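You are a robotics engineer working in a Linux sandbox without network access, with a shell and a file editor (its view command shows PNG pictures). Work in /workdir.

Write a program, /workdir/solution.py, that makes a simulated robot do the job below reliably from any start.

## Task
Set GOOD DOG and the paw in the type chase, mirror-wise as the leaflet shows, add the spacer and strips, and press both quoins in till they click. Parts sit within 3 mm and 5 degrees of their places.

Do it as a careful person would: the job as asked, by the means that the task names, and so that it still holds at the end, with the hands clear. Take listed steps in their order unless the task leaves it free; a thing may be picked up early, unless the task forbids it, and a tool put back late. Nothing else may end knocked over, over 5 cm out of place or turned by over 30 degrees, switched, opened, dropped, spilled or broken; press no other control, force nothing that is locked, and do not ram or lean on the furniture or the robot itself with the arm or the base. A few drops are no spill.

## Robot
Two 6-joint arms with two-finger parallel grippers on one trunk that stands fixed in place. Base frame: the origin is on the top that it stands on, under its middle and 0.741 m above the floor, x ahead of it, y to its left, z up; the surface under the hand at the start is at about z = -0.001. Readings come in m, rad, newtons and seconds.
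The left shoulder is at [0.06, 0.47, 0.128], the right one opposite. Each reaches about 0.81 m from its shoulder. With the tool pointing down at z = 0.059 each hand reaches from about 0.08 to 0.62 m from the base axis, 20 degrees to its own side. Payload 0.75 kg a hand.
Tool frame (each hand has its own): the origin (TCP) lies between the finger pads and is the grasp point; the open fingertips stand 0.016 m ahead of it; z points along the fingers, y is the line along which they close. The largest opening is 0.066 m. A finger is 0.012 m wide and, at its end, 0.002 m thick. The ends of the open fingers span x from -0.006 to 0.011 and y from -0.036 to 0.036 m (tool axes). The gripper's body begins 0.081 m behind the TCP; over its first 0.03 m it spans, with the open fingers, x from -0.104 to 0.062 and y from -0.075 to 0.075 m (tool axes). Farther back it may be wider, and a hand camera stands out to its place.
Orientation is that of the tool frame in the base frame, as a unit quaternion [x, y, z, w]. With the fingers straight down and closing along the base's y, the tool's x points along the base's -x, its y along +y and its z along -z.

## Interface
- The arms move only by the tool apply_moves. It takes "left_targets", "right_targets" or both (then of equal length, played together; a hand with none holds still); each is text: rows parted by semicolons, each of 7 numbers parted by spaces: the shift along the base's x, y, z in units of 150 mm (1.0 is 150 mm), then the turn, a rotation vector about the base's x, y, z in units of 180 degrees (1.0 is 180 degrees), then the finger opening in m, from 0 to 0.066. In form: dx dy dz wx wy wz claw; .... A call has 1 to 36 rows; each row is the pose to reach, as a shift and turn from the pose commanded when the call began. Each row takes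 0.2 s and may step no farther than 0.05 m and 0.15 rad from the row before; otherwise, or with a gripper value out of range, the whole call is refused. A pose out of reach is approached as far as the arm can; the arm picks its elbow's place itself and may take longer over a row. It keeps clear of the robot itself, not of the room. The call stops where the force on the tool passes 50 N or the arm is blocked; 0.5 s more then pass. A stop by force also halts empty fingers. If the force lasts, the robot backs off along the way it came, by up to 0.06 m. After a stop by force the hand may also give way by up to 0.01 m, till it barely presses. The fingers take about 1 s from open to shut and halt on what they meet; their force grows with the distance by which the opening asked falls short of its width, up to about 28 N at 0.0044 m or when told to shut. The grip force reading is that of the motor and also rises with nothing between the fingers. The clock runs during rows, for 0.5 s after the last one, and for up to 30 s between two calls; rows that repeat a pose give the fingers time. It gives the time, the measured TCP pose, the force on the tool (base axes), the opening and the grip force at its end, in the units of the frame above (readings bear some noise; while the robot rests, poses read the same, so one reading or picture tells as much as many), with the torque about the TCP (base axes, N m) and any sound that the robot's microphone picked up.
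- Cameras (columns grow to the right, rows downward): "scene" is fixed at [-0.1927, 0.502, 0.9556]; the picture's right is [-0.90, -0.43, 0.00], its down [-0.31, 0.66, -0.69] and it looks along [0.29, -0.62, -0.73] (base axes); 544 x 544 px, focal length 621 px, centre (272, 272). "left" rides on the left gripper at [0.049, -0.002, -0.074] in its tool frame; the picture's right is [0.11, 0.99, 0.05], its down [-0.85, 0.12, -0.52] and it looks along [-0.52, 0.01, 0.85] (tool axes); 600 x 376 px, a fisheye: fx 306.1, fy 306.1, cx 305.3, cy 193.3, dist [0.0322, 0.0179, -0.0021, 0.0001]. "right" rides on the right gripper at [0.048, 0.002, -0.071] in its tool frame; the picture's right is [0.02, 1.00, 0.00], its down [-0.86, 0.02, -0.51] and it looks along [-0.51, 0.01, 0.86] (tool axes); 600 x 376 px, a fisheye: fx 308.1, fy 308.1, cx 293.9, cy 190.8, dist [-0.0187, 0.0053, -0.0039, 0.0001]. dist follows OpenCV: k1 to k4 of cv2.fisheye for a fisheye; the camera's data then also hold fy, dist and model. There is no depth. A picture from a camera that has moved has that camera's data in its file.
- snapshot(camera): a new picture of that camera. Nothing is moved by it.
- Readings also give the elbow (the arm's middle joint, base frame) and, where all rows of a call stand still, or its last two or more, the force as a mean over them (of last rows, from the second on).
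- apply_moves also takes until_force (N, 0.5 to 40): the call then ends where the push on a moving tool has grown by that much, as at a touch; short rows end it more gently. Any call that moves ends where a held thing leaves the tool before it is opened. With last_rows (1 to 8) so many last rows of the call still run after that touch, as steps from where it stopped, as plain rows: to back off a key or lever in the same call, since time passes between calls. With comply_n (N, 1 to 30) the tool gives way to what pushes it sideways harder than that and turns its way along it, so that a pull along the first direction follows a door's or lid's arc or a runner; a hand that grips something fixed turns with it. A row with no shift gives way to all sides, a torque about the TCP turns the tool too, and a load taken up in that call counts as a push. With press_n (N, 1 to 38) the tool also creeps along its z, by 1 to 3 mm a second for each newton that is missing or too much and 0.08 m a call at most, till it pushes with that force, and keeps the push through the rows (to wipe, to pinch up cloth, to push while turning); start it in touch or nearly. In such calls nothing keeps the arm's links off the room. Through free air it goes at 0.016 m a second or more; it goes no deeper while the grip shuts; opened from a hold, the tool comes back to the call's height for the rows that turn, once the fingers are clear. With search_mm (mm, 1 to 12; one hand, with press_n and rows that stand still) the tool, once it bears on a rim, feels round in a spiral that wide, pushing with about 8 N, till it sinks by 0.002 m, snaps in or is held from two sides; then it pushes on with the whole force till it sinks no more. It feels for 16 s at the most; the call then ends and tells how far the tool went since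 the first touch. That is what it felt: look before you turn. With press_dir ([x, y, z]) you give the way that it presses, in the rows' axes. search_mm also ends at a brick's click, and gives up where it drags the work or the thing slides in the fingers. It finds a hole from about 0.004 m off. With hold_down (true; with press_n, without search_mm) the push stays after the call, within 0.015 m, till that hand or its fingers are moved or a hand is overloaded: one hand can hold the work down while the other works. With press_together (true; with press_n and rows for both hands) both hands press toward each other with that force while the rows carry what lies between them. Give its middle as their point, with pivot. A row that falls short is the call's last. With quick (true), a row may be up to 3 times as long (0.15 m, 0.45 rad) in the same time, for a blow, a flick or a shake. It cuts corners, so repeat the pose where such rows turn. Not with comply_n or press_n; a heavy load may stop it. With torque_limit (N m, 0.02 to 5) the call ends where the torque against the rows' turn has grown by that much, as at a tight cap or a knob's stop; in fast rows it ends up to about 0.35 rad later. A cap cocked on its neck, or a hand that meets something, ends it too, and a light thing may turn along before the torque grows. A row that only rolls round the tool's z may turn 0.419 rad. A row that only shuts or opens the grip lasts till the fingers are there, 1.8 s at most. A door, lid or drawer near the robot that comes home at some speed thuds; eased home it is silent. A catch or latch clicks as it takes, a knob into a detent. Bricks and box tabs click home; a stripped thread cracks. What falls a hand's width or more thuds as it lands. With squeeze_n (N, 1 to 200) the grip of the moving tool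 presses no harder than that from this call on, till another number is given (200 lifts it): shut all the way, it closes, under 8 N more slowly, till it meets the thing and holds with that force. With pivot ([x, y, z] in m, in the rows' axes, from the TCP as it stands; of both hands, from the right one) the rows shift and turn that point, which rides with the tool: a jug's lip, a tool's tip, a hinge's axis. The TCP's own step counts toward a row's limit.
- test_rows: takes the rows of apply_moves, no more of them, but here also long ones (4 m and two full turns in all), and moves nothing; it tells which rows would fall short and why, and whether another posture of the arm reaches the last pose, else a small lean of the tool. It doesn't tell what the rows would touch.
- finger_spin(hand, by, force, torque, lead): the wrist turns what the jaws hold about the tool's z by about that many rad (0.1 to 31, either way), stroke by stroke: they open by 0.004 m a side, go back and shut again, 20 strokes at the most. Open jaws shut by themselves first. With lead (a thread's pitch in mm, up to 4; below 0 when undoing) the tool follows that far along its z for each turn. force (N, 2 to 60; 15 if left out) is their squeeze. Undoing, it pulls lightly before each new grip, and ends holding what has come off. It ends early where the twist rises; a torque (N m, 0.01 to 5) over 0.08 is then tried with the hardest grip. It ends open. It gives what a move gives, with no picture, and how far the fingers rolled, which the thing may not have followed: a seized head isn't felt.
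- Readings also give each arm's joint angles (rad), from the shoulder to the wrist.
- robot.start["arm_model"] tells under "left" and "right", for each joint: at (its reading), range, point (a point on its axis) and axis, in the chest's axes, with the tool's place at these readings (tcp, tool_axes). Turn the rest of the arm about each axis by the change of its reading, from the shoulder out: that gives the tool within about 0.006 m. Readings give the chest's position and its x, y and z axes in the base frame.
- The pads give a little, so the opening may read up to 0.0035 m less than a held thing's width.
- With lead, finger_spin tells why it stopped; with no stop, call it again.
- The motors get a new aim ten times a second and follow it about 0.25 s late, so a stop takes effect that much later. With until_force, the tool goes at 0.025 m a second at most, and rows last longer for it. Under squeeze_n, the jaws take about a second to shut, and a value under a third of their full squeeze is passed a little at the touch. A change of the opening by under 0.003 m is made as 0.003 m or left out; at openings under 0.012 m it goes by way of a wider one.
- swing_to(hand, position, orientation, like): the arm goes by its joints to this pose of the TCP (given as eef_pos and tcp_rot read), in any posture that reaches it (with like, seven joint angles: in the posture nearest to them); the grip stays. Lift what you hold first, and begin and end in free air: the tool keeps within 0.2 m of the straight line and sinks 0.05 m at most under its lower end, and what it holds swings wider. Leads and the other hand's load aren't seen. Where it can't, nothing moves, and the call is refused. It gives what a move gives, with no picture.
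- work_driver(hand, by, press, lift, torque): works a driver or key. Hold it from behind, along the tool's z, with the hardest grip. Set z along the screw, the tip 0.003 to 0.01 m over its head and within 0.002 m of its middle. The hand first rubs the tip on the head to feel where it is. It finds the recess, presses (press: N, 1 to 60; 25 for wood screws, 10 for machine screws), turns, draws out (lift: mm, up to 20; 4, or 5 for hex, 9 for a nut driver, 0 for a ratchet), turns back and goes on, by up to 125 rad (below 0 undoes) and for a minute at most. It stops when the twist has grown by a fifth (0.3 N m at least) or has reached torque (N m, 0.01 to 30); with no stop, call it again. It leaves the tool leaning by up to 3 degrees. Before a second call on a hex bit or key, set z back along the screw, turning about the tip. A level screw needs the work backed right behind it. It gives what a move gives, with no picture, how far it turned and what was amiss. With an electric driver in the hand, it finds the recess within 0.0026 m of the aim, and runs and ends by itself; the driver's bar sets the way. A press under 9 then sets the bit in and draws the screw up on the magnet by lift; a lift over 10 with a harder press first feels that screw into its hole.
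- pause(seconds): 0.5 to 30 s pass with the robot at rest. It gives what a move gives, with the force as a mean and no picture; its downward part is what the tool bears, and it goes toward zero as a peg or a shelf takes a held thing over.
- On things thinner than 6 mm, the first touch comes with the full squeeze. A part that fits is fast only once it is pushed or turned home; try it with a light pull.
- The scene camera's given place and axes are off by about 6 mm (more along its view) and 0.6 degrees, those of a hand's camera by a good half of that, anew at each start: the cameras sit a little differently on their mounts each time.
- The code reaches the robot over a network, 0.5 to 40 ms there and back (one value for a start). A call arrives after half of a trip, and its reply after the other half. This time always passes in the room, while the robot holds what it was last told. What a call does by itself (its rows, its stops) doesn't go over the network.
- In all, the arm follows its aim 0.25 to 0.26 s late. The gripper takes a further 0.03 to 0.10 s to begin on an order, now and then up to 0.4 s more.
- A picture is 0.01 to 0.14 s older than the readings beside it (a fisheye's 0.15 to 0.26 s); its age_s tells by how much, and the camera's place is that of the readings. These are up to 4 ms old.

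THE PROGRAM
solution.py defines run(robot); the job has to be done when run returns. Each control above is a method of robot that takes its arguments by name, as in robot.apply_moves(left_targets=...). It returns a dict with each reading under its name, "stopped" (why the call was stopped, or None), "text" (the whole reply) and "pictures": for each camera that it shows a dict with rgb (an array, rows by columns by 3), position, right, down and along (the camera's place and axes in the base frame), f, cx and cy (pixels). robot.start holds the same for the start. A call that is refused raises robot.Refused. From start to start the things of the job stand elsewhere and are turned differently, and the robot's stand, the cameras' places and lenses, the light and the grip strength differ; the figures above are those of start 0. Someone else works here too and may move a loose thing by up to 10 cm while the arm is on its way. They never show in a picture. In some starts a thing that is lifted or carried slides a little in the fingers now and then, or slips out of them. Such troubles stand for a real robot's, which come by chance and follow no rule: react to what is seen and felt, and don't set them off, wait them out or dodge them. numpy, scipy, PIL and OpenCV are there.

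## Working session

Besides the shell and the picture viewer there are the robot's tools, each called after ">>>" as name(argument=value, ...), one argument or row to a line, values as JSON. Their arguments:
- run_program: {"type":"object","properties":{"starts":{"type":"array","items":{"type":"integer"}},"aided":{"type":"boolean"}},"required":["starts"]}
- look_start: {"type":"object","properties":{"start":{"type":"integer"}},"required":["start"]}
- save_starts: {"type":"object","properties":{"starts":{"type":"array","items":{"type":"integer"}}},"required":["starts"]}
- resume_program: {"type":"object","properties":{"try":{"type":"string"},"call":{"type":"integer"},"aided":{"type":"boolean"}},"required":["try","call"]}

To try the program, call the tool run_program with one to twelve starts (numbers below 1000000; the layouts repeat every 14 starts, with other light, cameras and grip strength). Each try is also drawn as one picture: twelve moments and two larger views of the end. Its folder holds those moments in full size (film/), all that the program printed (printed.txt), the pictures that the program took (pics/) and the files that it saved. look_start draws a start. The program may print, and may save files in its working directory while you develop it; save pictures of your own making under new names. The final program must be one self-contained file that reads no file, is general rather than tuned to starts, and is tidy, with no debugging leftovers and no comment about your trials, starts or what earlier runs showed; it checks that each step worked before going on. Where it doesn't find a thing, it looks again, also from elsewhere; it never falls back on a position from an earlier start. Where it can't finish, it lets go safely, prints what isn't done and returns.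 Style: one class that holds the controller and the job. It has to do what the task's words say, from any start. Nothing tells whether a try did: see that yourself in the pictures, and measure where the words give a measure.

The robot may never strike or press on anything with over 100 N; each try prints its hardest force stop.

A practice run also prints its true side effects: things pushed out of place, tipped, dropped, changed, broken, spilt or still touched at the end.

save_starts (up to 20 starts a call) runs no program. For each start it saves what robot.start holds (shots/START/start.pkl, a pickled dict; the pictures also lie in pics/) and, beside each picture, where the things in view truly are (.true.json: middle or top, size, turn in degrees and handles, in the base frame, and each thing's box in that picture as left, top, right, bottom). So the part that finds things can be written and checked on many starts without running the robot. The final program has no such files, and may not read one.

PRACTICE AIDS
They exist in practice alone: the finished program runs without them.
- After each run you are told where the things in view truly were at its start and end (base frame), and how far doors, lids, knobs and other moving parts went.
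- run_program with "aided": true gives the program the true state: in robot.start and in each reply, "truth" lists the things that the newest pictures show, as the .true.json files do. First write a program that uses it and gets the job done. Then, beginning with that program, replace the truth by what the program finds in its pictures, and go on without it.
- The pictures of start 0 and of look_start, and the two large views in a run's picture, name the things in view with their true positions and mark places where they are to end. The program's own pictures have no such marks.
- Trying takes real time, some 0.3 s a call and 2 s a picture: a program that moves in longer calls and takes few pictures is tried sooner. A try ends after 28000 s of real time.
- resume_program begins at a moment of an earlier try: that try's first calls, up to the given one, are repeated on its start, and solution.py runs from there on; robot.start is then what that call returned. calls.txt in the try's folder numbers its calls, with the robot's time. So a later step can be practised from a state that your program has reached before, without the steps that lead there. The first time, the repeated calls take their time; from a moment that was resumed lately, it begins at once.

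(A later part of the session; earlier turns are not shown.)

```bash
cd /workdir/dev; cat src/a_head.py src/b_geo.py src/c_move.py
```

```text
"""Sets GOOD DOG and the paw in the type chase and locks the forme with its two quoins.

The right arm does the job and is guided by its own camera. Lengths are in mm, angles in rad,
poses are 4 x 4 matrices. The hand's frame is the tool frame moved to between the fingertips.
The chase's frame lies in the middle of its bed: x to the right and y to the top, as on the
leaflet. A part's frame lies in the middle of its body. The kit's measures are nominal; how
much larger or smaller this kit is, is measured.
"""
import re
from itertools import product
from types import SimpleNamespace as Record

import cv2
import numpy as np
from scipy.ndimage import gaussian_filter1d
from scipy.optimize import least_squares
from scipy.spatial.transform import Rotation

X, Y, Z = np.eye(3)

# The arm: how far its joints sag under load, how far they trail by friction without and per load,
# their stiffness (N mm / rad), and how far the robot's flank stands out beyond the shoulder.
SAG = np.array([0, 0.014, 0.009, 0.003, 0.006, 0])
PLAY = np.array([0.0025, 0.0025, 0.0035, 0.002, 0.003, 0.002]), np.array([0, 0.009, 0.003, 0, 0, 0])
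STIFFNESS = 230e3
FLANK = 80.0
BASE_RADIUS, MAST_RADIUS = 101.0, 35.0
MAST_BEND = (-55.0, 0.0)

# The hand: points round its body, and balls (place, radius) that have to keep off the robot's own parts.
OPEN = 66.0
TIP = np.array([3.0, 0.0, 15.8])
DOWN = np.diag([-1.0, 1.0, -1.0, 1.0])
HULL = np.array([(x, side * np.interp(x, (-104, -40, 40, 72), (35, 75, 75, 30)), -97)
                 for x, side in product(np.linspace(-104, 72, 9), np.linspace(-1, 1, 7))])
BALLS = np.array([(-4, 28, -60, 45), (-4, -28, -60, 45), (0, 30, 0, 20), (0, -30, 0, 20),
                  (-45, 0, -170, 30), (50, 0, -100, 15)])

# A hold: how the hand may lean along and across the fingers' pads, and the least clearance at which it is tried.
TILTS, ROLLS = np.radians(np.arange(-42, 43, 6)), np.radians(np.arange(-24, 25, 8))
GRAZE = -12.0

# The chase: half its inner size, its walls, and the ribs that guide the quoins.
HALF_X, HALF_Y = 64.0, 46.85
WALL, WALL_TOP, BED = 11.7, 11.4, 6.2
RIB_WIDTH, RIB_LENGTH = 4.2, 9.0
FOOT_RIBS, SIDE_RIBS = (-41.55, 17.97), (-5.32, 33.9)

# The parts: their sizes, how far a sign stands out of its block, the quoins' taper, hue and saturation.
SIZES = {"D": (22, 26, 22), "O": (26, 26, 22), "G": (24, 26, 22), "paw": (26, 26, 22),
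         "spacer": (98, 12, 17), "short strip": (64, 14, 17), "long strip": (112, 14, 17),
         "short quoin": (34, 14, 22), "long quoin": (54, 14, 22)}
TYPE = ("D", "O", "G", "paw")
RELIEF = 1.2
TAPER = (2.5, 6.0)
TAN, BROWN = ((5, 70), (0.12, 0.75)), ((-15, 50), (0.2, 0.8))
COLOURS = {"D": TAN, "O": TAN, "G": TAN, "paw": ((-35, 30), (0.3, 1)),
           "spacer": ((190, 255), (0.3, 1)), "short strip": BROWN, "long strip": BROWN,
           "short quoin": ((-5, 50), (0.4, 1)), "long quoin": ((90, 170), (0.2, 1))}

# The forme in the leaflet's order: each part's middle from the chase's top left corner, and its turn.
FORME = (("D", 11, -13, 0), ("O", 35, -13, 0), ("O", 61, -13, 0), ("G", 86, -13, 0), ("spacer", 49, -32, 0),
         ("paw", 13, -51, 0), ("G", 38, -51, 0), ("O", 63, -51, 0), ("D", 87, -51, 0),
         ("short strip", 105, -32, -90), ("long strip", 56, -71, 0),
         ("short quoin", 120.5, -32.55, -90), ("long quoin", 52.2, -86.2, 0))

# The table: the spots at which it is searched, its left end for this job, and how far the leaflet leans back.
CHASE_SPOTS = ((330, -170), (250, -130), (380, -100)), ((290, -80), (400, -250), (280, -230))
SEARCH_SPOTS = (*product((110, 220, 330, 440), (-390, -210, -30)), (20, -220), (220, 100))
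LEFT_END = 110.0
LEAFLET_LEAN = np.radians(27)

# The room left under what is carried, round a part as it is set down, and behind it for a finger.
HEADROOM, MARGIN, BEHIND = 12.0, 2.5, 10.5


class Typesetter:
    """The controller and the job."""

    def __init__(self, robot):
        self.robot = robot
        self.reply = robot.start
        arm = robot.start["arm_model"]["right"]
        points = 1000 * (np.array(arm["point"] + [arm["tcp"]]) + robot.start["chest position"])
        self.shoulder = points[1]
        upper, fore, hand = np.diff(points[[1, 3, 5, 7]], axis=0)
        self.links = np.linalg.norm([upper, fore, hand], axis=1)
        outward = np.array([np.cos(arm["at"][0]), np.sin(arm["at"][0]), 0])
        self.crank = np.arctan2(upper @ outward, upper[2]) - arm["at"][1]
        self.limits = np.array(arm["range"])[[0, 1, 3, 4, 5, 6]].T

        # What the arm was last told, how much more each joint sags and trails, and the way it last went.
        self.command = self.frame(self.forward(self.joints - SAG * self.load(self.joints))[:3, 3]) @ DOWN
        self.droop, self.trail = np.zeros(6), np.zeros(6)
        self.heading = np.zeros(6)
        self.opening = OPEN
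        self.halts = 0
        self.home = self.command @ self.frame(TIP)

        # Joint offsets (5), flex (4), flange (6), the chase's place and turn (4), the kit's scale.
        self.calibration = np.r_[np.zeros(19), 1.0]
        self.bracket = np.linalg.inv(self.reading()) @ self.camera_reading(robot.start["pictures"]["right"])
        self.mount = self.frame(-TIP) @ self.bracket
        self.sightings = []
        self.chase = np.eye(4)
        self.chase_shape = self.make_chase()
        self.shapes = {kind: self.make_part(kind) for kind in SIZES}
        self.white = np.ones(3)
        self.leaflet = None
        self.barred = []
        self.loose = []
        self.slots = []
        self.doubts = []
        self.held = None
        self.clicked = False

    # ------------------------------------------------------------------ poses

    @staticmethod
    def frame(shift=(0, 0, 0), turn=(0, 0, 0)):
        """The pose (or poses) with this shift and rotation vector."""
        shift, turn = np.broadcast_arrays(np.asarray(shift, float), np.asarray(turn, float))
        pose = np.zeros(shift.shape[:-1] + (4, 4))
        pose[..., :3, :3] = Rotation.from_rotvec(turn.copy()).as_matrix()
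        pose[..., :3, 3] = shift
        pose[..., 3, 3] = 1
        return pose

    @staticmethod
    def difference(a, b):
        """Shift and rotation vector from pose a to pose b, in a's axes."""
        step = np.linalg.inv(a) @ b
        return np.concatenate([step[..., :3, 3], Rotation.from_matrix(step[..., :3, :3]).as_rotvec()], -1)

    @staticmethod
    def apply(pose, points):
        return np.asarray(points) @ pose[:3, :3].T + pose[:3, 3]

    @staticmethod
    def yaw_of(pose):
        return np.arctan2(pose[1, 0], pose[0, 0])

    # ------------------------------------------------------------------ the arm

    def reading(self):
        """The tool's pose as the motors tell it."""
        return self.frame(1000 * np.array(self.reply["right_eef_pos"]),
                          Rotation.from_quat(self.reply["right_tcp_rot"]).as_rotvec())

    def forward(self, joints):
        """The tool's pose at these joint angles."""
        waist, lift, elbow = np.moveaxis(joints[..., :3], -1, 0)
        upper = Rotation.from_euler("ZY", np.stack([waist, lift + self.crank], -1))
        fore = Rotation.from_euler("ZY", np.stack([waist, lift + elbow], -1))
        tool = fore * Rotation.from_euler("ZYZ", joints[..., 3:])
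        place = self.shoulder + sum(turn.apply(Z * link) for turn, link in zip((upper, fore, tool), self.links))
        return self.frame(place, tool.as_rotvec())

    def inverse(self, pose):
        """The joint angles for a tool pose; the arm is stretched toward one that is too far."""
        upper, fore, hand = self.links
        x, y, z = np.moveaxis(pose[..., :3, 3] - hand * pose[..., :3, 2] - self.shoulder, -1, 0)
        span = np.sqrt(x * x + y * y + z * z)
        slope = np.arctan2(np.hypot(x, y), z)
        rise = np.arccos(np.clip((upper ** 2 + span ** 2 - fore ** 2) / (2 * upper * span), -1, 1))
        fall = np.arccos(np.clip((fore ** 2 + span ** 2 - upper ** 2) / (2 * fore * span), -1, 1))
        waist, lift = np.arctan2(y, x), slope - rise - self.crank
        forearm = Rotation.from_euler("ZY", np.stack([waist, slope + fall], -1))
        wrist = (forearm.inv() * Rotation.from_matrix(pose[..., :3, :3])).as_euler("ZYZ")
        return np.concatenate([np.stack([waist, lift, slope + fall - lift], -1), wrist], -1)

    def load(self, joints):
        """How much of the arm's weight bears on each joint."""
        lift, elbow, roll, pitch = np.moveaxis(joints[..., 1:5], -1, 0)
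        fore = np.sin(lift + elbow)
        hand = fore * np.cos(pitch) * np.cos(roll) + np.cos(lift + elbow) * np.sin(pitch)
        twist = -fore * np.sin(pitch) * np.sin(roll)
        return np.stack([0 * lift, np.sin(lift + self.crank) + 0.7 * fore, fore, twist, hand, 0 * lift], -1)

    def joint_errors(self, joints, calibration):
        """How far the joints truly are from their readings: an offset, and a flex under weight."""
        return np.r_[0, calibration[:5]] + np.r_[0, calibration[5:9], 0] * self.load(joints)

    def hand_at(self, joints, calibration=None):
        """Where the hand truly is at these joint readings."""
        calibration = self.calibration if calibration is None else calibration
        flange = self.frame(TIP + calibration[9:12], calibration[12:15])
        return self.forward(joints + self.joint_errors(joints, calibration)) @ flange

    def joints_for(self, hand):
        """The joint readings at which the hand truly has this pose."""
        flange = self.frame(TIP + self.calibration[9:12], self.calibration[12:15])
        true = self.inverse(hand @ np.linalg.inv(flange))
        return true - self.joint_errors(true - self.joint_errors(true, self.calibration), self.calibration)

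    def clearance(self, hand):
        """How far the arm keeps from the room and from itself at hand poses; far below 0 if out of reach.

        The elbow and the hand stay inside the robot's own flank, as a wall may stand close beside it.
        """
        joints = self.joints_for(hand)
        wrist = hand[..., :3, 3] - (self.links[2] + TIP[2]) * hand[..., :3, 2]
        inside = ((joints > self.limits[0] + 0.08) & (joints < self.limits[1] - 0.08)).all(-1)
        inside &= (joints[..., 2] > 0.25) & (joints[..., 4] > 0.3)
        inside &= np.linalg.norm(wrist - self.shoulder, axis=-1) < self.links[:2].sum() - 15
        elbow = self.links[0] * np.sin(joints[..., 1] + self.crank) * np.sin(joints[..., 0])
        body, balls = (hand[..., None, :3, 3] + points @ np.swapaxes(hand[..., :3, :3], -1, -2)
                       for points in (HULL, BALLS[:, :3]))
        height = body[..., 2] - self.table - 5
        low = body[height < 45] - 45 * Z
        beside = np.minimum(self.room(low[:, None], self.things()), LEFT_END - low[:, 1]) - 15
        height[height < 45] = np.clip(beside, height[height < 45] - 26, height[height < 45])
        gaps = [height, body[..., 1] - self.shoulder[1] + FLANK, elbow[..., None] + FLANK - 50,
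                np.linalg.norm((balls - self.shoulder)[..., :2], axis=-1) - BALLS[:, 3] - BASE_RADIUS,
                np.linalg.norm(balls[..., :2], axis=-1) - BALLS[:, 3] - MAST_RADIUS,
                np.linalg.norm(wrist[..., None, :2] - MAST_BEND, axis=-1) - 75 - MAST_RADIUS]
        gaps += [np.linalg.norm(body - self.apply(pose, HULL), axis=-1).max(-1, keepdims=True) - 15
                 for pose in self.barred]
        if self.leaflet is not None:
            gaps.append((self.leaflet[:3, 3] - body) @ self.leaflet[:3, 0])
        return np.where(inside, np.concatenate(gaps, -1).min(-1), -200)

    @property
    def joints(self):
        return self.inverse(self.reading())

    @property
    def hand(self):
        return self.hand_at(self.joints)

    @property
    def width(self):
        return 1000 * self.reply["right_width"]

    @property
    def scale(self):
        return self.calibration[19]

    @property
    def table(self):
        return self.calibration[17] - BED * self.scale

    # ------------------------------------------------------------------ moving

    def line(self, start, goal, step):
        """Hand poses from start (left out) to goal, at most `step` apart and slowing down at the end."""
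        turn = goal[:3, :3] @ start[:3, :3].T
        swing = np.arctan2(turn[1, 0] - turn[0, 1], turn[0, 0] + turn[1, 1])
        change = self.joints_for(goal) - self.joints_for(start)
        swing += 2 * np.pi * round((change[0] - change[5] - swing) / (2 * np.pi))
        lean = (Rotation.from_rotvec(-swing * Z) * Rotation.from_matrix(turn)).as_rotvec()
        shift = goal[:3, 3] - start[:3, 3]
        count = int(max(np.linalg.norm(shift) / step, np.hypot(swing, np.linalg.norm(lean)) / 0.11)) + 1
        share = np.r_[1:count, count - 0.45, count - 0.12, count][:, None] / count
        poses = self.frame(turn=share * swing * Z) @ self.frame(turn=share * lean) @ start
        poses[:, :3, 3] = start[:3, 3] + share * shift
        return poses

    def path(self, goals, step):
        return np.vstack([self.line(a, b, step) for a, b in zip((self.hand, *goals), goals)])

    def send(self, commands):
        """Plays tool commands; tells whether they ran to their end."""
        for begin in range(0, len(commands), 24):
            poses = np.array([self.command, *commands[begin:begin + 24]])
            shifts = (poses[1:] - self.command)[:, :3, 3] / 150
            turns = Rotation.from_matrix(poses[1:, :3, :3] @ self.command[:3, :3].T).as_rotvec() / np.pi
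            rows = [" ".join(f"{value:.7f}" for value in (*shift, *turn, self.opening / 1000))
                    for shift, turn in zip(shifts, turns)]
            self.reply = self.robot.apply_moves(right_targets=";".join(rows))
            self.command = poses[-1]
            self.clicked |= any(sound in str(self.reply.get("heard")) for sound in ("snap", "click"))
            if self.reply["stopped"]:
                self.command, self.heading = self.reading(), np.zeros(6)
                return False
            if short := re.search(r"row (\d+):.*?short by ([\d.]+) m and ([\d.]+) rad", self.reply["text"]):
                asked, before = poses[int(short[1])], poses[int(short[1]) - 1]
                back = self.difference(asked, before).reshape(2, 3)
                lack = 1000 * float(short[2]) + 200 * float(short[3])
                self.command = asked @ self.frame(*back * lack / (np.linalg.norm(back, axis=1) @ (1, 200) + 0.1))
                return False
        return True

    def command_for(self, joints, drag=1.0):
        """The tool command that brings the joints to these readings, against their sag and friction."""
        load = self.load(joints)
        lead = (PLAY[0] + PLAY[1] * abs(load) + self.trail) * self.heading
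        return self.forward(joints - SAG * load - self.droop + drag * lead)

    def move(self, *goals, step=20.0, free=True):
        """Moves the hand straight through the goals; tells whether nothing stopped it.

        Where the move ends in free air, it learns how far the joints rest off their aims.
        """
        aims = self.joints_for(self.path(goals, step))
        before, commands = self.joints, [self.command]
        moved = np.zeros(6, bool)
        for aim in aims:
            moving = abs(aim - before) > 0.001
            self.heading = np.where(moving, np.sign(aim - before), self.heading)
            before, moved = np.where(moving, aim, before), moved | moving
            command = self.command_for(aim, np.where(moved, 1, 0.5))
            stride = self.difference(commands[-1], command)
            pieces = int(max(np.linalg.norm(stride[:3]) / (1.5 * step), np.linalg.norm(stride[3:]) / 0.125)) + 1
            share = np.arange(1, pieces + 1)[:, None] / pieces
            commands += list(commands[-1] @ self.frame(share * stride[:3], share * stride[3:]))
        done = self.send(commands[1:] + commands[-1:])
        if not done:
            self.barred.append(goals[-1])
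        elif free:
            miss = np.clip(self.joints - aims[-1], -0.008, 0.008) * moved
            self.droop = np.clip(self.droop + 0.25 * miss, -0.03, 0.03)
            self.trail = np.clip(self.trail - 0.15 * miss * self.heading, -0.004, 0.004)
        return done

    def miss(self, goal):
        return np.linalg.norm((self.hand - goal)[:3, 3] * (1, 1, 0.7))

    def settle(self, goal, near=0.9, far=3.5):
        """Moves to a goal close by and corrects the hand's place till it is near; tells whether it isn't far off.

        If it is, something may be in the way, so what was learnt about the joints meanwhile doesn't count.
        """
        learnt = self.droop, self.trail
        for step in (6, 2, 2, 2):
            if not self.move(goal, step=step) or not near < self.miss(goal) < 7:
                break
        if self.miss(goal) > far:
            self.droop, self.trail = learnt
        return self.miss(goal) <= far

    def lowest(self, hand):
        """The height of the lowest point of the hand and of what it holds."""
        points = [HULL, self.finger_points(self.width + 3 if self.held else OPEN)]
        if self.held:
            points.append(self.corners(self.held.kind, np.linalg.inv(self.held.grasp)))
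        return self.apply(hand, np.vstack(points))[:, 2].min()

    def travel(self, goal, step=20.0):
        """Goes to a goal in free air, over all that lies on the table; by the table's middle if need be.

        If it ends far off, the arm's last command is not known rightly, and is reckoned anew from where it rests.
        """
        tops = [self.corners(part.kind, part.pose)[:, 2].max() for part in self.loose]
        height = max([self.table + 30, *tops]) + HEADROOM
        ends = [self.hand, goal]
        lifts = [max(0, height - self.lowest(pose)) for pose in ends]
        lifted = list(map(self.raised, ends, lifts))
        middle = self.shoulder * (1, 1, 0) + (190, 270, min(pose[2, 3] for pose in lifted))
        hubs = [self.frame(middle, Z * (0.96 - self.joints_for(pose)[0])) @ self.frame(-pose[:3, 3]) @ pose
                for pose in ends]
        first = lifted[:1] if lifts[0] > 3 else []
        last = [lifted[1], goal] if lifts[1] > 3 else [goal]
        routes = [first + between + last for between in ([], hubs[:1], hubs[1:], hubs)]
        enough = min(5, self.clearance(np.array(ends)).min() - 2)
        route = max(routes, key=lambda goals: min(enough, self.clearance(self.path(goals, step)).min()))
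        self.halts = 0 if self.move(*route, step=step) else self.halts + 1
        if self.halts > 3:
            raise RuntimeError("the arm is stopped again and again")
        if not self.halts and self.miss(goal) > 7:
            self.command = self.command_for(self.joints)
            self.move(goal, step=6)

    def grip(self, opening):
        self.opening = float(np.clip(opening, 0, OPEN))
        self.send([self.command] * 3)

    def raised(self, pose, by):
        return self.frame(by * Z) @ pose

    def backed(self, hand, by=40):
        """The hand drawn back along its fingers."""
        return hand @ self.frame(-by * Z)

    def upright(self, place, yaw):
        """The hand pointing down at a place, its camera looking along yaw."""
        return self.frame(place, Z * yaw) @ DOWN

    def park_left_arm(self):
        """Takes the idle hand to its own side if it hangs over the work."""
        for _ in range(3):
            place = np.array(self.reply["left_eef_pos"])
            if place[1] > 0.35:
                return
            shifts = np.linspace(0 * place, (0.33, 0.42, 0.33) - place, 21)[1:] / 0.15
            rows = [f"{x:.5f} {y:.5f} {z:.5f} 0 0 0 {OPEN / 1000}" for x, y, z in shifts]
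            self.reply = self.robot.apply_moves(left_targets=";".join(rows))
        raise RuntimeError("the left hand could not be moved out of the way")
```

```bash
cd /workdir/dev; cat src/d_cam.py src/e_calib.py; tail -5 src/f_parts.py
```

```text
    # ------------------------------------------------------------------ the camera

    def camera_reading(self, picture):
        axes = np.transpose([picture["right"], picture["down"], picture["along"]])
        return self.frame(1000 * np.array(picture["position"]), Rotation.from_matrix(axes).as_rotvec())

    def look(self):
        """Takes a picture with the hand's camera."""
        picture = self.robot.snapshot(camera="right")["pictures"]["right"]
        joints = self.inverse(self.camera_reading(picture) @ np.linalg.inv(self.bracket))
        return Record(image=np.asarray(picture["rgb"], np.float32), joints=joints, width=self.width,
                      clear=self.clear_of_fingers(self.width))

    def eye(self, view):
        """The camera's true pose for a view."""
        return self.hand_at(view.joints) @ self.mount

    def project(self, points):
        """Pixels of points given in the camera's frame."""
        lens = self.robot.start["pictures"]["right"]
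        radius = np.maximum(np.hypot(points[..., 0], points[..., 1]), 1e-9)
        angle = np.arctan2(radius, points[..., 2])
        bent = angle * np.polyval([*lens["dist"][::-1], 1], np.minimum(angle, 1.4) ** 2) / radius
        return points[..., :2] * bent[..., None] * (lens["f"], lens["fy"]) + (lens["cx"], lens["cy"])

    @staticmethod
    def sample(image, pixels, border=cv2.BORDER_REPLICATE):
        flat = pixels.reshape(-1, pixels.shape[-2], 2).astype(np.float32)
        values = cv2.remap(image, flat, None, cv2.INTER_LINEAR, borderMode=border)
        return values.reshape(pixels.shape[:-1] + image.shape[2:])

    def in_sight(self, view, pixels):
        return self.sample(view.clear, pixels, cv2.BORDER_CONSTANT) > 0.99

    @staticmethod
    def finger_corners(width, side, rise):
        """Corners of a finger's section `rise` above its tip: near inner, far inner, near outer."""
        inner, outer = width / 2 + 0.093 * rise, width / 2 + 1.5 + 0.443 * rise
        near, far = 5 + 0.196 * rise, -5 - 0.349 * rise
        return np.array([(near, side * inner, -rise), (far, side * inner, -rise), (near, side * outer, -rise)])

    def clear_of_fingers(self, width):
        """The part of the picture that the fingers leave free."""
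        covered = np.zeros(np.shape(self.robot.start["pictures"]["right"]["rgb"])[:2], np.uint8)
        for side, rise in product((-1, 1), range(0, 80, 8)):
            corners = np.vstack([self.finger_corners(width, side, rise + more) for more in (0, 8)])
            if rise >= 48:
                corners = np.vstack([corners, corners + (3, side * 25, 0)])
            pixels = self.project(self.apply(np.linalg.inv(self.mount), corners))
            cv2.fillConvexPoly(covered, cv2.convexHull(np.int32(pixels.round())), 1)
        clear = 1 - cv2.dilate(covered, np.ones((7, 7), np.uint8)).astype(np.float32)
        clear[:2] = clear[-2:] = clear[:, :12] = clear[:, -12:] = 0
        return clear

    def viewpoint(self, spot, distance, yaw, lean=(0, 0, 0), beyond=0):
        """The hand pose that shows a spot ahead of the fingers, and at least so much beyond it."""
        lens = self.robot.start["pictures"]["right"]
        tip = self.apply(np.linalg.inv(self.mount), 5 * X)
        rim = lens["cy"] / lens["fy"]
        angle = max(0.55 * (rim + np.arctan2(tip[1], tip[2])), beyond / distance) - rim
        ahead = self.apply(self.mount, distance * np.array([0, np.sin(angle), np.cos(angle)]))
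        return self.frame(spot, lean) @ self.upright((0, 0, 0), yaw) @ self.frame(-ahead * (1, 0, 1))

    def plan_view(self, view, plane, half, pitch=1.0):
        """The picture laid onto a square of a plane (columns along its x), and what of that is in sight."""
        ticks = np.arange(-round(half / pitch), round(half / pitch) + 1) * pitch
        x, y = np.meshgrid(ticks, ticks)
        pixels = self.project(self.apply(np.linalg.inv(self.eye(view)) @ plane, np.stack([x, y, 0 * x], -1)))
        return self.sample(view.image, pixels), self.in_sight(view, pixels)

    # ------------------------------------------------------------------ fitting shapes to edges

    @staticmethod
    def pieces(start, end, face, other_face, length=5.0):
        """An edge cut into pieces: each has its two ends and the normals of the faces that meet there."""
        ends = np.linspace(start, end, max(1, round(np.linalg.norm(np.subtract(end, start)) / length)) + 1)
        return [(a, b, face, other_face) for a, b in zip(ends[:-1], ends[1:])]

    def make_chase(self):
        x, y, rib = HALF_X, HALF_Y, RIB_WIDTH / 2
        ribs = [(at - rib, -y, at + rib, RIB_LENGTH - y) for at in FOOT_RIBS]
        ribs += [(x - RIB_LENGTH, at - rib, x, at + rib) for at in SIDE_RIBS]
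        outer = (-x - WALL, -y - WALL, x + WALL, y + WALL)
        walls = [(*outer[:2], -x, outer[3]), (x, *outer[1:]), (*outer[:3], -y), (outer[0], y, *outer[2:])]
        edges = []
        for box, way in [(outer, 1), ((-x, -y, x, y), -1)] + [(box, 1) for box in ribs]:
            corners = np.array([(box[i], box[j], 0) for i, j in ((0, 1), (2, 1), (2, 3), (0, 3))])
            for a, b in zip(corners, np.roll(corners, -1, 0)):
                face = way * np.cross(b - a, Z) / np.linalg.norm(b - a)
                edges += self.pieces(a + WALL_TOP * Z, b + WALL_TOP * Z, face, Z)
                if box != outer:
                    edges += self.pieces(a, b, face, face)
        boxes = [((*box[:2], -BED), (*box[2:], WALL_TOP)) for box in walls + ribs]
        return Record(edges=np.array(edges), boxes=np.array(boxes))

    def edge_candidates(self, view, pixels, reach, masked=True):
        """For each edge piece: its normal, and the offsets and strengths of sharp steps beside it."""
        along = pixels[:, -1] - pixels[:, 0]
        normal = along[:, ::-1] * (-1, 1) / (np.linalg.norm(along, axis=1, keepdims=True) + 1e-9)
        offsets = np.arange(-reach - 5, reach + 5.1, 0.5)
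        comb = pixels[:, :, None] + normal[:, None, None] * offsets[:, None]
        profile = self.sample(view.image, comb).mean(1)
        fine, broad = (2 * gaussian_filter1d(profile, blur, axis=1, order=1, mode="nearest") for blur in (1.6, 6))
        sharp = np.maximum(((fine - broad) * fine).sum(2), 0) / (np.linalg.norm(fine, axis=2) + 1e-6)
        strength = sharp / np.sqrt(3 * gaussian_filter1d(profile.mean(2), 3, axis=1, mode="nearest") + 30)
        strength *= abs(offsets) <= reach
        if masked:
            strength *= self.in_sight(view, comb[:, 0]) & self.in_sight(view, comb[:, -1])
        left, middle, right = sharp[:, :-2], sharp[:, 1:-1], sharp[:, 2:]
        peaks = np.where((middle > left) & (middle >= right), strength[:, 1:-1], 0)
        exact = offsets[1:-1] + np.clip(0.25 * (left - right) / np.minimum(left - 2 * middle + right, -1e-6), -1, 1)
        best = np.argsort(-peaks, axis=1)[:, :4]
        return normal, np.take_along_axis(exact, best, 1), np.take_along_axis(peaks, best, 1)

    def hidden(self, points, eye, solids):
        """Which points the solids (pairs of shape and pose) hide from the eye."""
        blocked = np.zeros(points.shape[:-1], bool)
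        for shape, pose in solids:
            local = self.apply(np.linalg.inv(pose), points)[..., None, :]
            ray = self.apply(np.linalg.inv(pose), eye) - local + 1e-9
            low = (shape.boxes[:, 0] * self.scale + 0.2 - local) / ray
            high = (shape.boxes[:, 1] * self.scale - 0.2 - local) / ray
            blocked |= (np.maximum(np.minimum(low, high).max(-1), 0) < np.maximum(low, high).min(-1)).any(-1)
        return blocked

    def fit(self, view, shape, guess, spread, blurs=(3, 2, 1.3, 0.9), solids=(), axes=np.eye(3)):
        """Fits a shape's pose to the picture's edges.

        `spread` tells how far it may be from the guess (across and along the last of the `axes`, in tilt and
        in turn) and `blurs` how many pixels an edge may be off, round by round. The result tells what share
        of the edges in sight was found (`support`; `merit` stresses its worst side), how many were in sight
        (`count`, `share`), and how sure the pose is.
        """
        eye = self.eye(view)
        to_camera = np.linalg.inv(eye)
        tether = np.kron(np.eye(2), axes.T @ guess[:3, :3]) / np.repeat(spread, (2, 1, 2, 1))[:, None]
        prior = tether.T @ tether
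        nudges = self.frame(0.01 * np.eye(6)[:, :3], 0.0001 * np.eye(6)[:, 3:])
        middles = shape.edges[:, :2, :2].mean(1) / shape.boxes.max((0, 1))[:2]
        sides = np.hstack([middles, -middles]).argmax(1)
        blunt = abs((shape.edges[:, 2] * shape.edges[:, 3]).sum(1) - 0.9) < 0.08
        found = nothing = Record(pose=guess, support=0.0, merit=0.0, count=0, share=0.0)
        for blur in blurs:
            pose = found.pose
            ends = shape.edges[:, :2] * self.scale
            sight = self.apply(np.linalg.inv(pose), eye[:3, 3]) - ends.mean(1)
            faces = np.einsum("nfk,nk->fn", shape.edges[:, 2:], sight) > 0.1 * np.linalg.norm(sight, axis=1)
            facing = faces.any(0) & ~(faces.all(0) & blunt)
            seen = facing & self.in_sight(view, self.project(self.apply(to_camera @ pose, ends))).all(1)
            seen &= ~self.hidden(self.apply(pose, ends), eye[:3, 3], [(shape, pose), *solids]).any(1)
            if seen.sum() < 6:
                return nothing
            points = ends[seen, :1] + np.linspace(0.08, 0.92, 7)[:, None] * (ends[seen, 1:] - ends[seen, :1])
            pixels = self.project(self.apply(to_camera @ pose, points))
            normal, offsets, strength = self.edge_candidates(view, pixels, np.ceil(2.5 * blur + 1))
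            trust = strength ** 2 / (strength ** 2 + (0.08 + 0.04 * blur) ** 2)
            for _ in range(4):
                moved = np.array([self.apply(to_camera @ each, points[:, 3]) for each in (pose, *(pose @ nudges))])
                across = ((self.project(moved) - pixels[:, 3]) * normal).sum(2)
                slope = (across[1:] - across[0]).T / np.repeat([0.01, 0.0001], 3)
                gaps = offsets - across[0][:, None]
                votes = trust * np.exp(-0.5 * (gaps / blur) ** 2)
                weight = 1 / (votes.sum(1) + 0.3) / blur ** 2
                sureness = slope.T @ (slope * (votes.sum(1) * weight)[:, None])
                pull = slope.T @ ((votes * gaps).sum(1) * weight) - prior @ self.difference(guess, pose)
                step = np.linalg.solve(sureness + prior, pull)
                pose = pose @ self.frame(step[:3], step[3:])
            support = votes.max(1).mean()
            weakest = min(votes[sides[seen] == side].max(1).mean() for side in set(sides[seen]))
            found = Record(pose=pose, support=support, merit=0.75 * support + 0.25 * weakest,
                           count=seen.sum(), share=seen.sum() / facing.sum(), sureness=sureness)
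        return found

    # ------------------------------------------------------------------ calibration

    def calibrate_mount(self, views):
        """Finds where the camera sits on the hand from the outline of the open fingers."""
        view = Record(image=np.percentile([each.image for each in views], 75, axis=0).astype(np.float32))
        edges = []
        for side in (-1, 1):
            tip, low, high = (self.finger_corners(views[0].width, side, rise) for rise in (0, 2, 25))
            edges += self.pieces(tip[0] - 1.5 * X, tip[1] + 1.5 * X, Z, Z, 2)
            edges += self.pieces(low[1], high[1], Z, Z, 4) + self.pieces(low[2], high[2], Z, Z, 4)
        ends = np.array(edges)[:, :2]
        points = ends[:, :1] + np.linspace(0, 1, 7)[:, None] * (ends[:, 1:] - ends[:, :1])
        self.mount = self.frame(-TIP) @ self.bracket
        for reach in (36, 24, 16, 8, 4, 3):
            to_camera = np.linalg.inv(self.mount)
            pixels = self.project(self.apply(to_camera, points))
            normal, offsets, _ = self.edge_candidates(view, pixels, reach, masked=False)

            def gaps(shift):
                moved = self.project(self.apply(to_camera, points[:, 3] - shift))
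                return ((moved - pixels[:, 3]) * normal).sum(1) - offsets[:, 0]

            solved = least_squares(gaps, np.zeros(3), loss="soft_l1", f_scale=reach / 10)
            self.mount = self.frame(solved.x) @ self.mount
        for each in views:
            each.clear = self.clear_of_fingers(each.width)
        return np.median(abs(solved.fun)) < 1

    def spot_chase(self, view, around):
        """Looks for the chase's dark frame anywhere near a point of the table."""
        pitch, half = 2.0, 280
        image, seen = self.plan_view(view, self.frame(around), half, pitch)
        shade = np.log(image.mean(2) + 5)
        shade[~seen] = np.median(shade[seen])
        x, y = np.meshgrid(*[np.arange(-55, 56) * pitch] * 2)
        matches = []
        for yaw, size in product(np.radians(np.arange(-180, 0, 4)), (0.9, 1.0, 1.1)):
            out = np.maximum(abs(x * np.cos(yaw) + y * np.sin(yaw)) / size - HALF_X,
                             abs(y * np.cos(yaw) - x * np.sin(yaw)) / size - HALF_Y)
            bands = [np.float32((out > low) & (out < low + WALL)) for low in (-WALL - 6, 0, WALL + 2)]
            bed, wall, table = (cv2.matchTemplate(shade, band / band.sum(), cv2.TM_CCORR) for band in bands)
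            _, score, _, corner = cv2.minMaxLoc(np.minimum(bed, table) + 0.5 * (bed + table) - 2 * wall)
            matches.append((score, yaw, size, corner))
        _, yaw, size, corner = max(matches)
        eye = self.eye(view)[:3, 3]
        place = around + (*((np.array(corner) + 55) * pitch - half), 0)
        place = eye + (place - eye) * self.scale / size - 0.7 * WALL_TOP * Z
        tilts = 0.07 * np.array([0 * X, X, -X, Y, -Y])
        fits = [self.fit(view, self.chase_shape, self.frame(place, tilt) @ self.frame(turn=Z * (yaw + flip)),
                         (20, 30, 0.1, 0.1), (6, 4, 3, 2, 2, 1.3, 0.9))
                for flip, tilt in product((0, np.pi), tilts)]
        return max(fits, key=lambda found: found.support)

    def note_sighting(self, view, found):
        """Keeps a sighting of the chase for the calibration, if it is a good one."""
        if found.support < 0.4:
            return
        doubt = np.linalg.inv(found.sureness + 1e-4 * np.eye(6)) + np.diag([0.2] * 3 + [0.002] * 3) ** 2
        seen = np.linalg.inv(self.eye(view)) @ found.pose
        seen[:3, 3] /= self.scale
        self.sightings.append((view.joints, seen, np.linalg.inv(np.linalg.cholesky(doubt))))

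    def calibrate_arm(self):
        """Fits the arm's errors, the chase's place and the kit's scale to all sightings of the chase."""
        joints, seen, weights = map(np.array, zip(*self.sightings))
        spread = np.array([0.03, 0.03, 0.08, 0.06, 0.06] + [0.012] * 4 + [1.0] * 3 + [0.006] * 3)

        def misfit(values):
            scaled = seen.copy()
            scaled[:, :3, 3] *= values[19]
            chase = self.frame(values[15:18], Z * values[18])
            gaps = self.difference(self.hand_at(joints, values) @ self.mount @ scaled, chase)
            return np.r_[np.einsum("nij,nj->ni", weights, gaps).ravel(), values[:15] / spread, (values[19] - 1) / 0.06]

        self.calibration = least_squares(misfit, self.calibration, loss="soft_l1", f_scale=2,
                                         x_scale=np.r_[spread, 10, 10, 10, 0.03, 0.03]).x
        self.chase = self.frame(self.calibration[15:18], Z * self.calibration[18])

    def discover_chase(self):
        """Looks over the table, from ever more places, till the fingers and the chase are made out; gives the views."""
        views, spots = [], []
        for places in CHASE_SPOTS:
            for place in places:
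                spots.append(np.array((*place, 10.0)))
                self.move(self.viewpoint(spots[-1], 340, 0.3))
                views.append(self.look())
            if self.calibrate_mount(views):
                fits = map(self.spot_chase, views, spots)
                view, found = max(zip(views, fits), key=lambda pair: pair[1].support ** 2 * pair[1].count)
                if found.support > 0.4:
                    self.calibration[15:19] = *found.pose[:3, 3], self.yaw_of(found.pose)
                    self.note_sighting(view, found)
                    self.calibrate_arm()
                    return views
        raise RuntimeError("the hand camera did not make out the fingers and the chase")

    def find_chase(self):
        """Finds the chase and learns the arm's errors by viewing it from several sides; gives the views."""
        views = self.discover_chase()
        stations = [(240, 0.0, (0, 0)), (190, -0.8, (0.3, 0)), (150, 0.0, (0, 0)), (180, 0.8, (0, -0.35)),
                    (150, 1.6, (0, 0)), (200, 2.3, (-0.25, 0)), (160, 3.1, (0, 0)), (260, 1.6, (0.2, 0))]
        for distance, yaw, lean in stations:
            station = self.viewpoint(self.chase[:3, 3], distance, yaw, (*lean, 0))
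            if self.clearance(station) < GRAZE:
                continue
            self.move(station)
            views.append(self.look())
            fits = [self.fit(views[-1], self.chase_shape, self.chase, (10, 10, 0.02, 0.05), blurs)
                    for blurs in ((8, 6, 4, 3, 2, 1.3, 0.9), (3, 2, 1.3, 0.9))]
            self.note_sighting(views[-1], max(fits, key=lambda found: found.support))
            self.calibrate_arm()
        self.sightings = []
        for view in views:
            self.note_sighting(view, self.fit(view, self.chase_shape, self.chase, (5, 5, 0.02, 0.02)))
        if len(self.sightings) < 6:
            raise RuntimeError("the chase was not seen well enough to guide the arm")
        self.calibrate_arm()
        return views

    def likenesses(self, kind):
        """The turns that leave a part's look as it is."""
        count = 1 if kind in ("D", "G", "paw") else 2
        return self.frame(turn=np.outer(np.arange(count) * np.pi, Z))
```

```bash
cd /workdir/dev; cat src/g_find.py src/h_survey.py
```

```text
    # ------------------------------------------------------------------ finding parts

    def read_signs(self, view, plane, half):
        """Guesses (kind, pose) of blocks whose faces lie in a square of a plane, from the signs' looks."""
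        image, seen = self.plan_view(view, plane, half + 16 * self.scale, self.scale)
        shade = np.log(image[..., 0] + 5)
        radius = np.hypot(*np.mgrid[-16:17, -16:17])
        ring, rim = np.float32((radius > 6) & (radius < 10.5)), np.float32((radius > 11.8) & (radius < 14))
        darker = cv2.filter2D(shade, -1, rim / rim.sum() - ring / ring.sum())
        darker *= cv2.erode(np.uint8(seen), np.uint8(radius < 12.5))
        peaks = (darker > 0.08) & (darker == cv2.dilate(darker, np.ones((13, 13))))
        guesses = []
        for row, column in np.argwhere(peaks[16:-16, 16:-16]):
            patches = np.lib.stride_tricks.sliding_window_view(shade[row:row + 33, column:column + 33], (25, 25))
            likeness = self.normalised(patches) @ np.vstack([self.shapes[kind].stamps for kind in TYPE]).T
            down, across, which, turn = np.unravel_index(likeness.argmax(), (9, 9, len(TYPE), 72))
            if likeness.max() > 0.68:
                x, y = (np.array([column + across, row + down]) + 12 - len(shade) // 2) * self.scale
                depth = (SIZES["O"][2] + RELIEF) / 2 * self.scale
                guesses.append((TYPE[which], plane @ self.frame((x, y, -depth), Z * np.radians(5 * turn))))
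        return guesses

    def spot_bars(self, view, plane, half):
        """Guesses (kind, pose) of plain parts in a square of a level plane, from patches of colour."""
        pitch = 1.25
        image, seen = self.plan_view(view, plane, half, pitch)
        logs = np.log((cv2.GaussianBlur(image, (0, 0), 0.7) + 4) / (self.white + 4))
        eye = self.eye(view)[:3, 3]
        finder = cv2.MSER_create(delta=3, min_area=150, max_area=3000, max_variation=0.5)
        finder.setPass2Only(True)
        inner = cv2.erode(np.uint8(seen), np.ones((5, 5), np.uint8), borderValue=0)
        guesses = []
        for tint, kinds in (((-1, 0, 1), ["spacer"]), ((-1, 1.6, -0.6), ["long quoin"]),
                            ((1.5, -1.2, -0.8), ["short strip", "long strip", "short quoin"])):
            strength = np.uint8(np.clip(70 + 60 * logs @ tint, 1, 255) * seen)
            for region in finder.detectRegions(strength)[0]:
                if not inner[region[:, 1], region[:, 0]].all():
                    continue
                middle, sides, angle = cv2.minAreaRect(region)
                place = (np.array(middle) - len(image) // 2) * pitch
                pose = plane @ self.frame((*place, 0), Z * np.radians(angle + 90 * (sides[0] < sides[1])))
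                slant = self.apply(np.linalg.inv(pose), eye)
                for kind in kinds:
                    outline = self.size(kind)[:2] + self.size(kind)[2] * abs(slant[:2] / slant[2])
                    misfit = np.max(abs(np.sort(sides)[::-1] * pitch + 1 - outline) / (5 + 0.1 * outline))
                    if misfit < 1:
                        guesses.append((misfit, kind, pose))
        kept = []
        for _, kind, pose in sorted(guesses, key=lambda guess: guess[0]):
            if all(kind != other or self.apart(pose, place) > 8 for other, place in kept):
                kept.append((kind, pose))
        return [(kind, self.slid(pose, eye, plane[2, 3] - 10 + self.size(kind)[2] / 2)) for kind, pose in kept]

    @staticmethod
    def apart(a, b):
        return np.linalg.norm(a[:2, 3] - b[:2, 3])

    def slid(self, pose, eye, height):
        """The pose moved along its line of sight to a height."""
        ray = pose[:3, 3] - eye
        return self.frame(ray * (height - pose[2, 3]) / ray[2]) @ pose

    def colours(self, view, points):
        """The colours of those of the points that are in sight, with the chase's grey bed as white."""
        pixels = self.project(self.apply(np.linalg.inv(self.eye(view)), points))
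        return np.float32(self.sample(view.image, pixels) / self.white)[self.in_sight(view, pixels)]

    @staticmethod
    def tinted(kind, colours):
        """Which pixels of a picture have the colour of this kind of part."""
        hue, saturation, _ = cv2.split(cv2.cvtColor(np.float32(colours), cv2.COLOR_RGB2HSV))
        (first, last), (least, most) = COLOURS[kind]
        return ((hue - first) % 360 < last - first) & (saturation > least) & (saturation <= most)

    def coloured_like(self, view, kind, pose):
        """Whether the picture shows the colour of this kind of part at this pose."""
        x, y = np.mgrid[-0.42:0.43:0.07, -0.3:0.31:0.15].reshape(2, -1)
        points = np.stack([x, y * (1.45 if kind in TYPE else 1), 0 * x + 0.5 * (pose[2, 2] > 0.7)], -1) * SIZES[kind]
        if kind in TYPE:
            near = [self.sign(kind, *(points + 1.5 * way).T[:2]) for way in (X, Y, -X, -Y)]
            points = points[~np.any(near, axis=0)]
        colours = self.colours(view, self.apply(pose, points * self.scale))
        return len(colours) > 0 and self.tinted(kind, colours[None]).mean() > 0.6

    def measure(self, view, kind, guesses, spread, solids=(), reach=4):
        """Fits a part to the picture within some pixels of one of the guesses; gives None if it isn't there."""
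        blurs = [blur for blur in (9, 6, 4, 3, 2, 1.3, 0.9) if blur <= reach]
        shape = self.shapes[kind] if guesses[..., 2, 2].max() > 0.5 else self.shapes[kind].body
        fits = [self.fit(view, shape, guess, spread, blurs[skip:], solids)
                for guess, skip in product(guesses.reshape(-1, 4, 4), range(0, len(blurs) - 1, 3))]
        found = max(fits, key=lambda each: each.support)
        if found.support < 0.5 or not self.coloured_like(view, kind, found.pose):
            return None
        found.kind = kind
        found.distance = np.linalg.norm((found.pose - self.eye(view))[:3, 3])
        return found

    def detect(self, view, spot, half):
        """The parts that stand on the table in a square round a spot."""
        guesses = self.read_signs(view, self.frame((*spot[:2], self.table + self.size("O")[2] + RELIEF / 2)), half)
        guesses += self.spot_bars(view, self.frame((*spot[:2], self.table + 10)), half + 30)
        found = []
        for kind, guess in guesses:
            if self.on_table(kind, guess, 12):
                turns = self.frame(turn=np.outer(np.radians(np.arange(-30, 46, 15) if kind == "O" else 0), Z))
                found.append(self.measure(view, kind, guess @ turns, (6, 3, 0.01, 0.2),
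                                          [(self.chase_shape, self.chase)], 2 if kind in TYPE else 4))
        found = [each for each in found
                 if each and each.merit > 0.62 and each.share > 0.6 and self.on_table(each.kind, each.pose, 5)]
        return [each for each in found if not any(
            other.merit * other.count > each.merit * each.count and self.overlap(each, other) for other in found)]

    def overlap(self, part, other):
        """Whether the middle of one of two parts lies on the other."""
        return any(self.room(a.pose[None, :3, 3], [(self.shapes[b.kind], b.pose)]) < 4
                   for a, b in ((part, other), (other, part)))

    def on_table(self, kind, pose, slack):
        """Whether a part lies within reach, outside the chase and before the leaflet."""
        place = pose[:3, 3]
        outside = abs(self.apply(np.linalg.inv(self.chase), place)[:2]) / self.scale - (HALF_X + WALL, HALF_Y + WALL)
        before = (self.leaflet[:3, 3] - place) @ self.leaflet[:3, 0] > 5
        return before and outside.max() > SIZES[kind][1] / 2 - slack and np.linalg.norm(place - self.shoulder) < 800

    def room(self, points, solids):
        """How far sideways the nearest of the points (last axis but one) is from solids that reach up to it."""
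        least = np.full(points.shape[:-1], 99.0)
        for shape, pose in solids:
            for box in shape.boxes * self.scale:
                corners = self.apply(pose, list(product(*box.T)))
                middle, sides, angle = cv2.minAreaRect(np.float32(corners[:, :2]))
                axes = self.frame(turn=Z * np.radians(angle))[:2, :2]
                beyond = abs((points[..., :2] - middle) @ axes) - np.divide(sides, 2)
                low = points[..., 2] < corners[:, 2].max() + 1
                least = np.where(low, np.minimum(least, np.maximum(beyond[..., 0], beyond[..., 1])), least)
        return least.min(-1)

    def forme(self, chase=np.eye(4), but=None):
        """The chase and what is set in it, as solids."""
        parts = [(self.shapes[slot.kind], chase @ slot.seen) for slot in self.slots
                 if slot.seen is not None and slot is not but]
        return [(self.chase_shape, chase), *parts]

    def things(self, but=None):
        """All that is known to be on the table, as solids."""
        return self.forme(self.chase) + [(self.shapes[part.kind], part.pose) for part in self.loose if part is not but]

    def survey(self, views):
        """Learns from the views of the chase what is white, where the leaflet stands and what lies near."""
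        bed = self.apply(self.chase, [(x, y, 0) for x, y in product((-30, 0, 30), (-15, 0, 15))])
        self.white = np.median(np.vstack([self.colours(view, bed) for view in views]), axis=0)
        plane = self.frame((self.chase[0, 3] + 240, self.chase[1, 3] - 30, self.table))
        images, seen = map(np.array, zip(*(self.plan_view(view, plane, 160, 2) for view in views)))
        logs = np.log((images + 4) / (self.white + 4))
        known = seen.any(0)
        tint = (np.ptp(logs, axis=-1) * seen).sum(0)[known] / seen.sum(0)[known]
        y, x = 2.0 * np.argwhere(known).T - 160
        paper = np.where(tint < 0.6 * np.median(tint[x < -135]), 1.0, -0.6)
        lines = []
        for yaw in np.radians(np.arange(-20, 21)):
            ahead = x * np.cos(yaw) + y * np.sin(yaw)
            order = np.argsort(-ahead)
            gain = np.cumsum(paper[order])
            lines.append((gain.max(), yaw, ahead[order[gain.argmax()]]))
        _, yaw, ahead = max(lines)
        self.leaflet = plane @ self.frame(turn=Z * yaw) @ self.frame(ahead * X, LEAFLET_LEAN * Y)
        for view in views:
            self.observe(view, self.eye(view)[:3, 3], 200)

    def observe(self, view, spot, half):
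        """Brings the list of loose parts up to date with what a view shows in a square round a spot."""
        found = self.detect(view, spot, half)
        for part in found:
            twins = [each for each in self.loose if self.overlap(each, part)]
            if all(each.pose[2, 2] > 0.99 and part.merit > each.merit + (part.distance - each.distance - 40) / 1000
                   for each in twins):
                self.forget(*twins)
                self.loose.append(part)
        return found

    def forget(self, *parts):
        self.loose = [each for each in self.loose if all(each is not part for part in parts)]

    def look_at(self, spot, distance, yaw=0.3, lean=0.0):
        """Takes a picture of a spot, as near as may be along yaw and leaning so far from straight above."""
        outward = (spot - self.shoulder) * (1, 1, 0) / np.linalg.norm((spot - self.shoulder)[:2])
        ways = list(product(np.radians(np.arange(-180, 180, 20)), np.arange(-6, 7) / 10))
        poses = np.array([self.viewpoint(spot, distance, yaw + turn, lean + more * np.cross(Z, outward), 80)
                          for turn, more in ways])
        costs = np.abs(ways) @ (1, 5) + np.maximum(0, 10 - self.clearance(poses))
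        self.opening = OPEN
        if costs.min() < 25:
            self.travel(poses[costs.argmin()])
        return self.look()

    def dismiss(self, part):
        self.forget(part)
        self.doubts.append(part)

    def doubt(self, part):
        """How often the hand has set out for a part like this here, in vain."""
        return sum(each.kind == part.kind and self.apart(each.pose, part.pose) < 12 for each in self.doubts)

    def search(self, wanted, near):
        """Looks over the table, from a spot outward and then once more from other sides, for kinds of parts."""
        stations = [(np.array((*near[:2], self.table)), 290, 0.3)]
        for distance, yaw, shift in ((290, 0.3, 0), (220, 1.6, 50)):
            spots = [np.array((x, y + shift, self.table)) for x, y in SEARCH_SPOTS]
            while spots:
                spots.sort(key=lambda spot: np.linalg.norm(spot - stations[-1][0]) + np.linalg.norm(spot - near))
                stations.append((spots.pop(0), distance, yaw))
        for spot, distance, yaw in stations:
            kinds = [part.kind for part in self.loose if not self.doubt(part)]
            if all(kinds.count(kind) >= wanted.count(kind) for kind in wanted):
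                break
            self.observe(self.look_at(spot, distance, yaw), spot, 200)

    # ------------------------------------------------------------------ finding a part that has fallen

    def spot_outlines(self, view, kind, spot):
        """Guesses at the pose of a part that lies on any face near a spot, from outlines filled with its colour."""
        eye = self.eye(view)[:3, 3]
        faces = self.frame(turn=np.pi / 2 * np.array([0 * X, X, Y][:3 if kind in TYPE else 2]))
        guesses = []
        for yaw in np.radians(np.arange(0, 180, 3)):
            plane = self.frame((*spot[:2], self.table + 25), Z * yaw)
            image, seen = self.plan_view(view, plane, 130)
            filled = np.float32(self.tinted(kind, image / self.white) & seen)
            logs = np.log(cv2.GaussianBlur(image, (0, 0), 1) + 5)
            down, across = np.linalg.norm(np.gradient(logs, axis=(0, 1)), axis=-1)
            ends, sides = (np.clip(12 * (a - 1.5 * b), 0.02, 1) * seen for a, b in ((across, down), (down, across)))
            for face, lift in product(faces, (0, 12, 27)):
                size = abs(face[:3, :3]) @ self.size(kind)
                top = self.table + lift + size[2]
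                a, b = np.int32(size[:2] / 2 * (eye[2] - plane[2, 3]) / (eye[2] - top) + 0.5)
                end, side = cv2.blur(ends, (5, 2 * b - 1)), cv2.blur(sides, (2 * a - 1, 3))
                score = np.minimum(cv2.blur(filled, (2 * a - 1, 2 * b - 1)), 0.8) ** 4
                score *= np.roll(end, a, 1) * np.roll(end, -a, 1) * np.roll(side, b, 0) * np.roll(side, -b, 0)
                for _ in range(3):
                    _, best, _, pixel = cv2.minMaxLoc(score)
                    cv2.circle(score, pixel, 12, 0, -1)
                    pose = self.slid(plane @ self.frame((*np.subtract(pixel, 130), 0)), eye, top)
                    guesses.append((best, self.raised(pose, -size[2] / 2) @ face))
        kept = []
        for _, pose in sorted(guesses, key=lambda guess: -guess[0]):
            if len(kept) < 40 and sum(self.apart(pose, other) < 9 for other in kept) < 4:
                kept.append(pose)
        return kept

    def lift_of(self, kind, pose):
        return self.corners(kind, pose)[:, 2].min() - self.table

    def may_lie(self, kind, pose):
        """Whether a part may lie at this pose: where the job is, not inside a thing and not in the air."""
        core = self.apply(pose, (self.size(kind) / 2 - 4) * list(product(np.linspace(-1, 1, 5), (-1, 1), (-1, 1))))
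        near = (self.leaflet[:3, 3] - pose[:3, 3]) @ self.leaflet[:3, 0] > 8 and pose[1, 3] < LEFT_END + 20
        lift, things = self.lift_of(kind, pose), self.things()
        borne = -7 < lift < 6 or 0 < lift < 38 and self.room(core - 40 * Z, things) < 5
        return near and borne and self.room(core + 2 * Z, things) > -1

    def sign_shown(self, view, kind, pose, solids):
        """How plainly a view shows a block's sign at this pose: up to 1, or down to -1 if that face is blank."""
        x, y = np.mgrid[-10:11, -12:13].reshape(2, -1)
        points = self.apply(pose, np.stack([x, y, 0 * x + SIZES[kind][2] / 2 + RELIEF], -1) * self.scale)
        eye = self.eye(view)[:3, 3]
        if kind not in TYPE or (eye - pose[:3, 3]) @ pose[:3, 2] < 0.25 * np.linalg.norm(eye - pose[:3, 3]):
            return 0.0
        raised, shown = self.sign(kind, x, y), ~self.hidden(points, eye, solids)
        if min((raised & shown).sum(), (~raised & shown).sum()) < 40:
            return 0.0
        sign, ground = (self.colours(view, points[each & shown])[:, 0] for each in (raised, ~raised))
        return np.clip(7 * np.log(ground.mean() / sign.mean()) - 1, -1, 1) if len(sign) and len(ground) else 0.0

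    def spot_bodies(self, view, kind, spot, solids):
        """The few likeliest poses of a part's body near a spot."""
        shape = self.shapes[kind]
        guesses = [(shape.body, pose) for pose in self.spot_outlines(view, kind, spot)]
        for lift in (22, 36, 50):
            signs = self.read_signs(view, self.frame((*spot[:2], self.table + lift * self.scale)), 110)
            guesses += [(shape, pose) for sign, pose in signs if sign == kind]
        tilts = self.frame(turn=0.4 * np.array([0 * X, X, -X, Y, -Y, Z, -Z]) * np.clip(40 / max(SIZES[kind]), X, 1))
        ways = [(np.eye(4), (8, 4, 0.01, 0.2))] + [(tilt, (8, 10, 0.25, 0.2)) for tilt in tilts]
        fits = [self.fit(view, each, pose @ tilt, spread, (4, 3, 2, 1.3, 0.9), solids)
                for (each, pose), (tilt, spread) in product(guesses, ways)]
        fits.sort(key=lambda each: -each.merit - 0.2 * each.share - 0.04 * (abs(each.pose[2, :3]).max() > 0.999))
        bodies = []
        for found in fits:
            alike = [self.apart(found.pose, pose) < 4 and abs(found.pose[:3, :3].T @ pose[:3, :3]).max(0).min() > 0.99
                     for pose in bodies]
            if len(bodies) < 5 and found.merit > 0.4 and not any(alike) and self.may_lie(kind, found.pose):
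                bodies.append(found.pose)
        return bodies

    def trace(self, kind, spot):
        """Finds a part that was let go over a spot, however it has come to lie; gives None if it isn't there."""
        spot = np.array((*spot[:2], self.table + 10))
        leans = np.array([(0.45, 0.1, 0), (-0.4, 0.4, 0), (-0.2, -0.4, 0), (0, 0, 0)])
        views = [self.look_at(spot, 200, 0.9, lean) for lean in leans]
        solids = [solid for solid in self.things() if self.apart(solid[1], self.frame(spot)) < 220]
        turns = [turn for turn in self.frame(turn=Rotation.create_group("O").as_rotvec())
                 if np.ptp(abs(turn[:3, :3]) @ SIZES[kind] - SIZES[kind]) < 18]
        best = Record(evidence=0.0, merit=0.0)
        for body, turn in product(self.spot_bodies(views[-1], kind, spot, solids), turns):
            pose, fits = body @ turn, []
            for view in views[::-1] + views[1:]:
                fits.append(self.fit(view, self.shapes[kind], pose, (1.5, 1.5, 0.04, 0.05), (3, 1.7, 0.9), solids))
                pose, fits = fits[-1].pose, fits[-len(views):]
            merit = np.mean([each.merit for each in fits]) - 0.004 * max(0, self.lift_of(kind, pose) - 8)
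            evidence = sum(each.count * (each.merit - 0.45) for each in fits) + pose[2, 2]
            evidence += 10 * sum(self.sign_shown(view, kind, pose, solids) for view in views)
            if evidence > best.evidence and self.may_lie(kind, pose) and self.coloured_like(views[-1], kind, pose):
                best = Record(kind=kind, pose=pose, merit=merit, distance=0, evidence=evidence)
        if best.merit < 0.55:
            return None
        self.loose.append(best)
        return best
```

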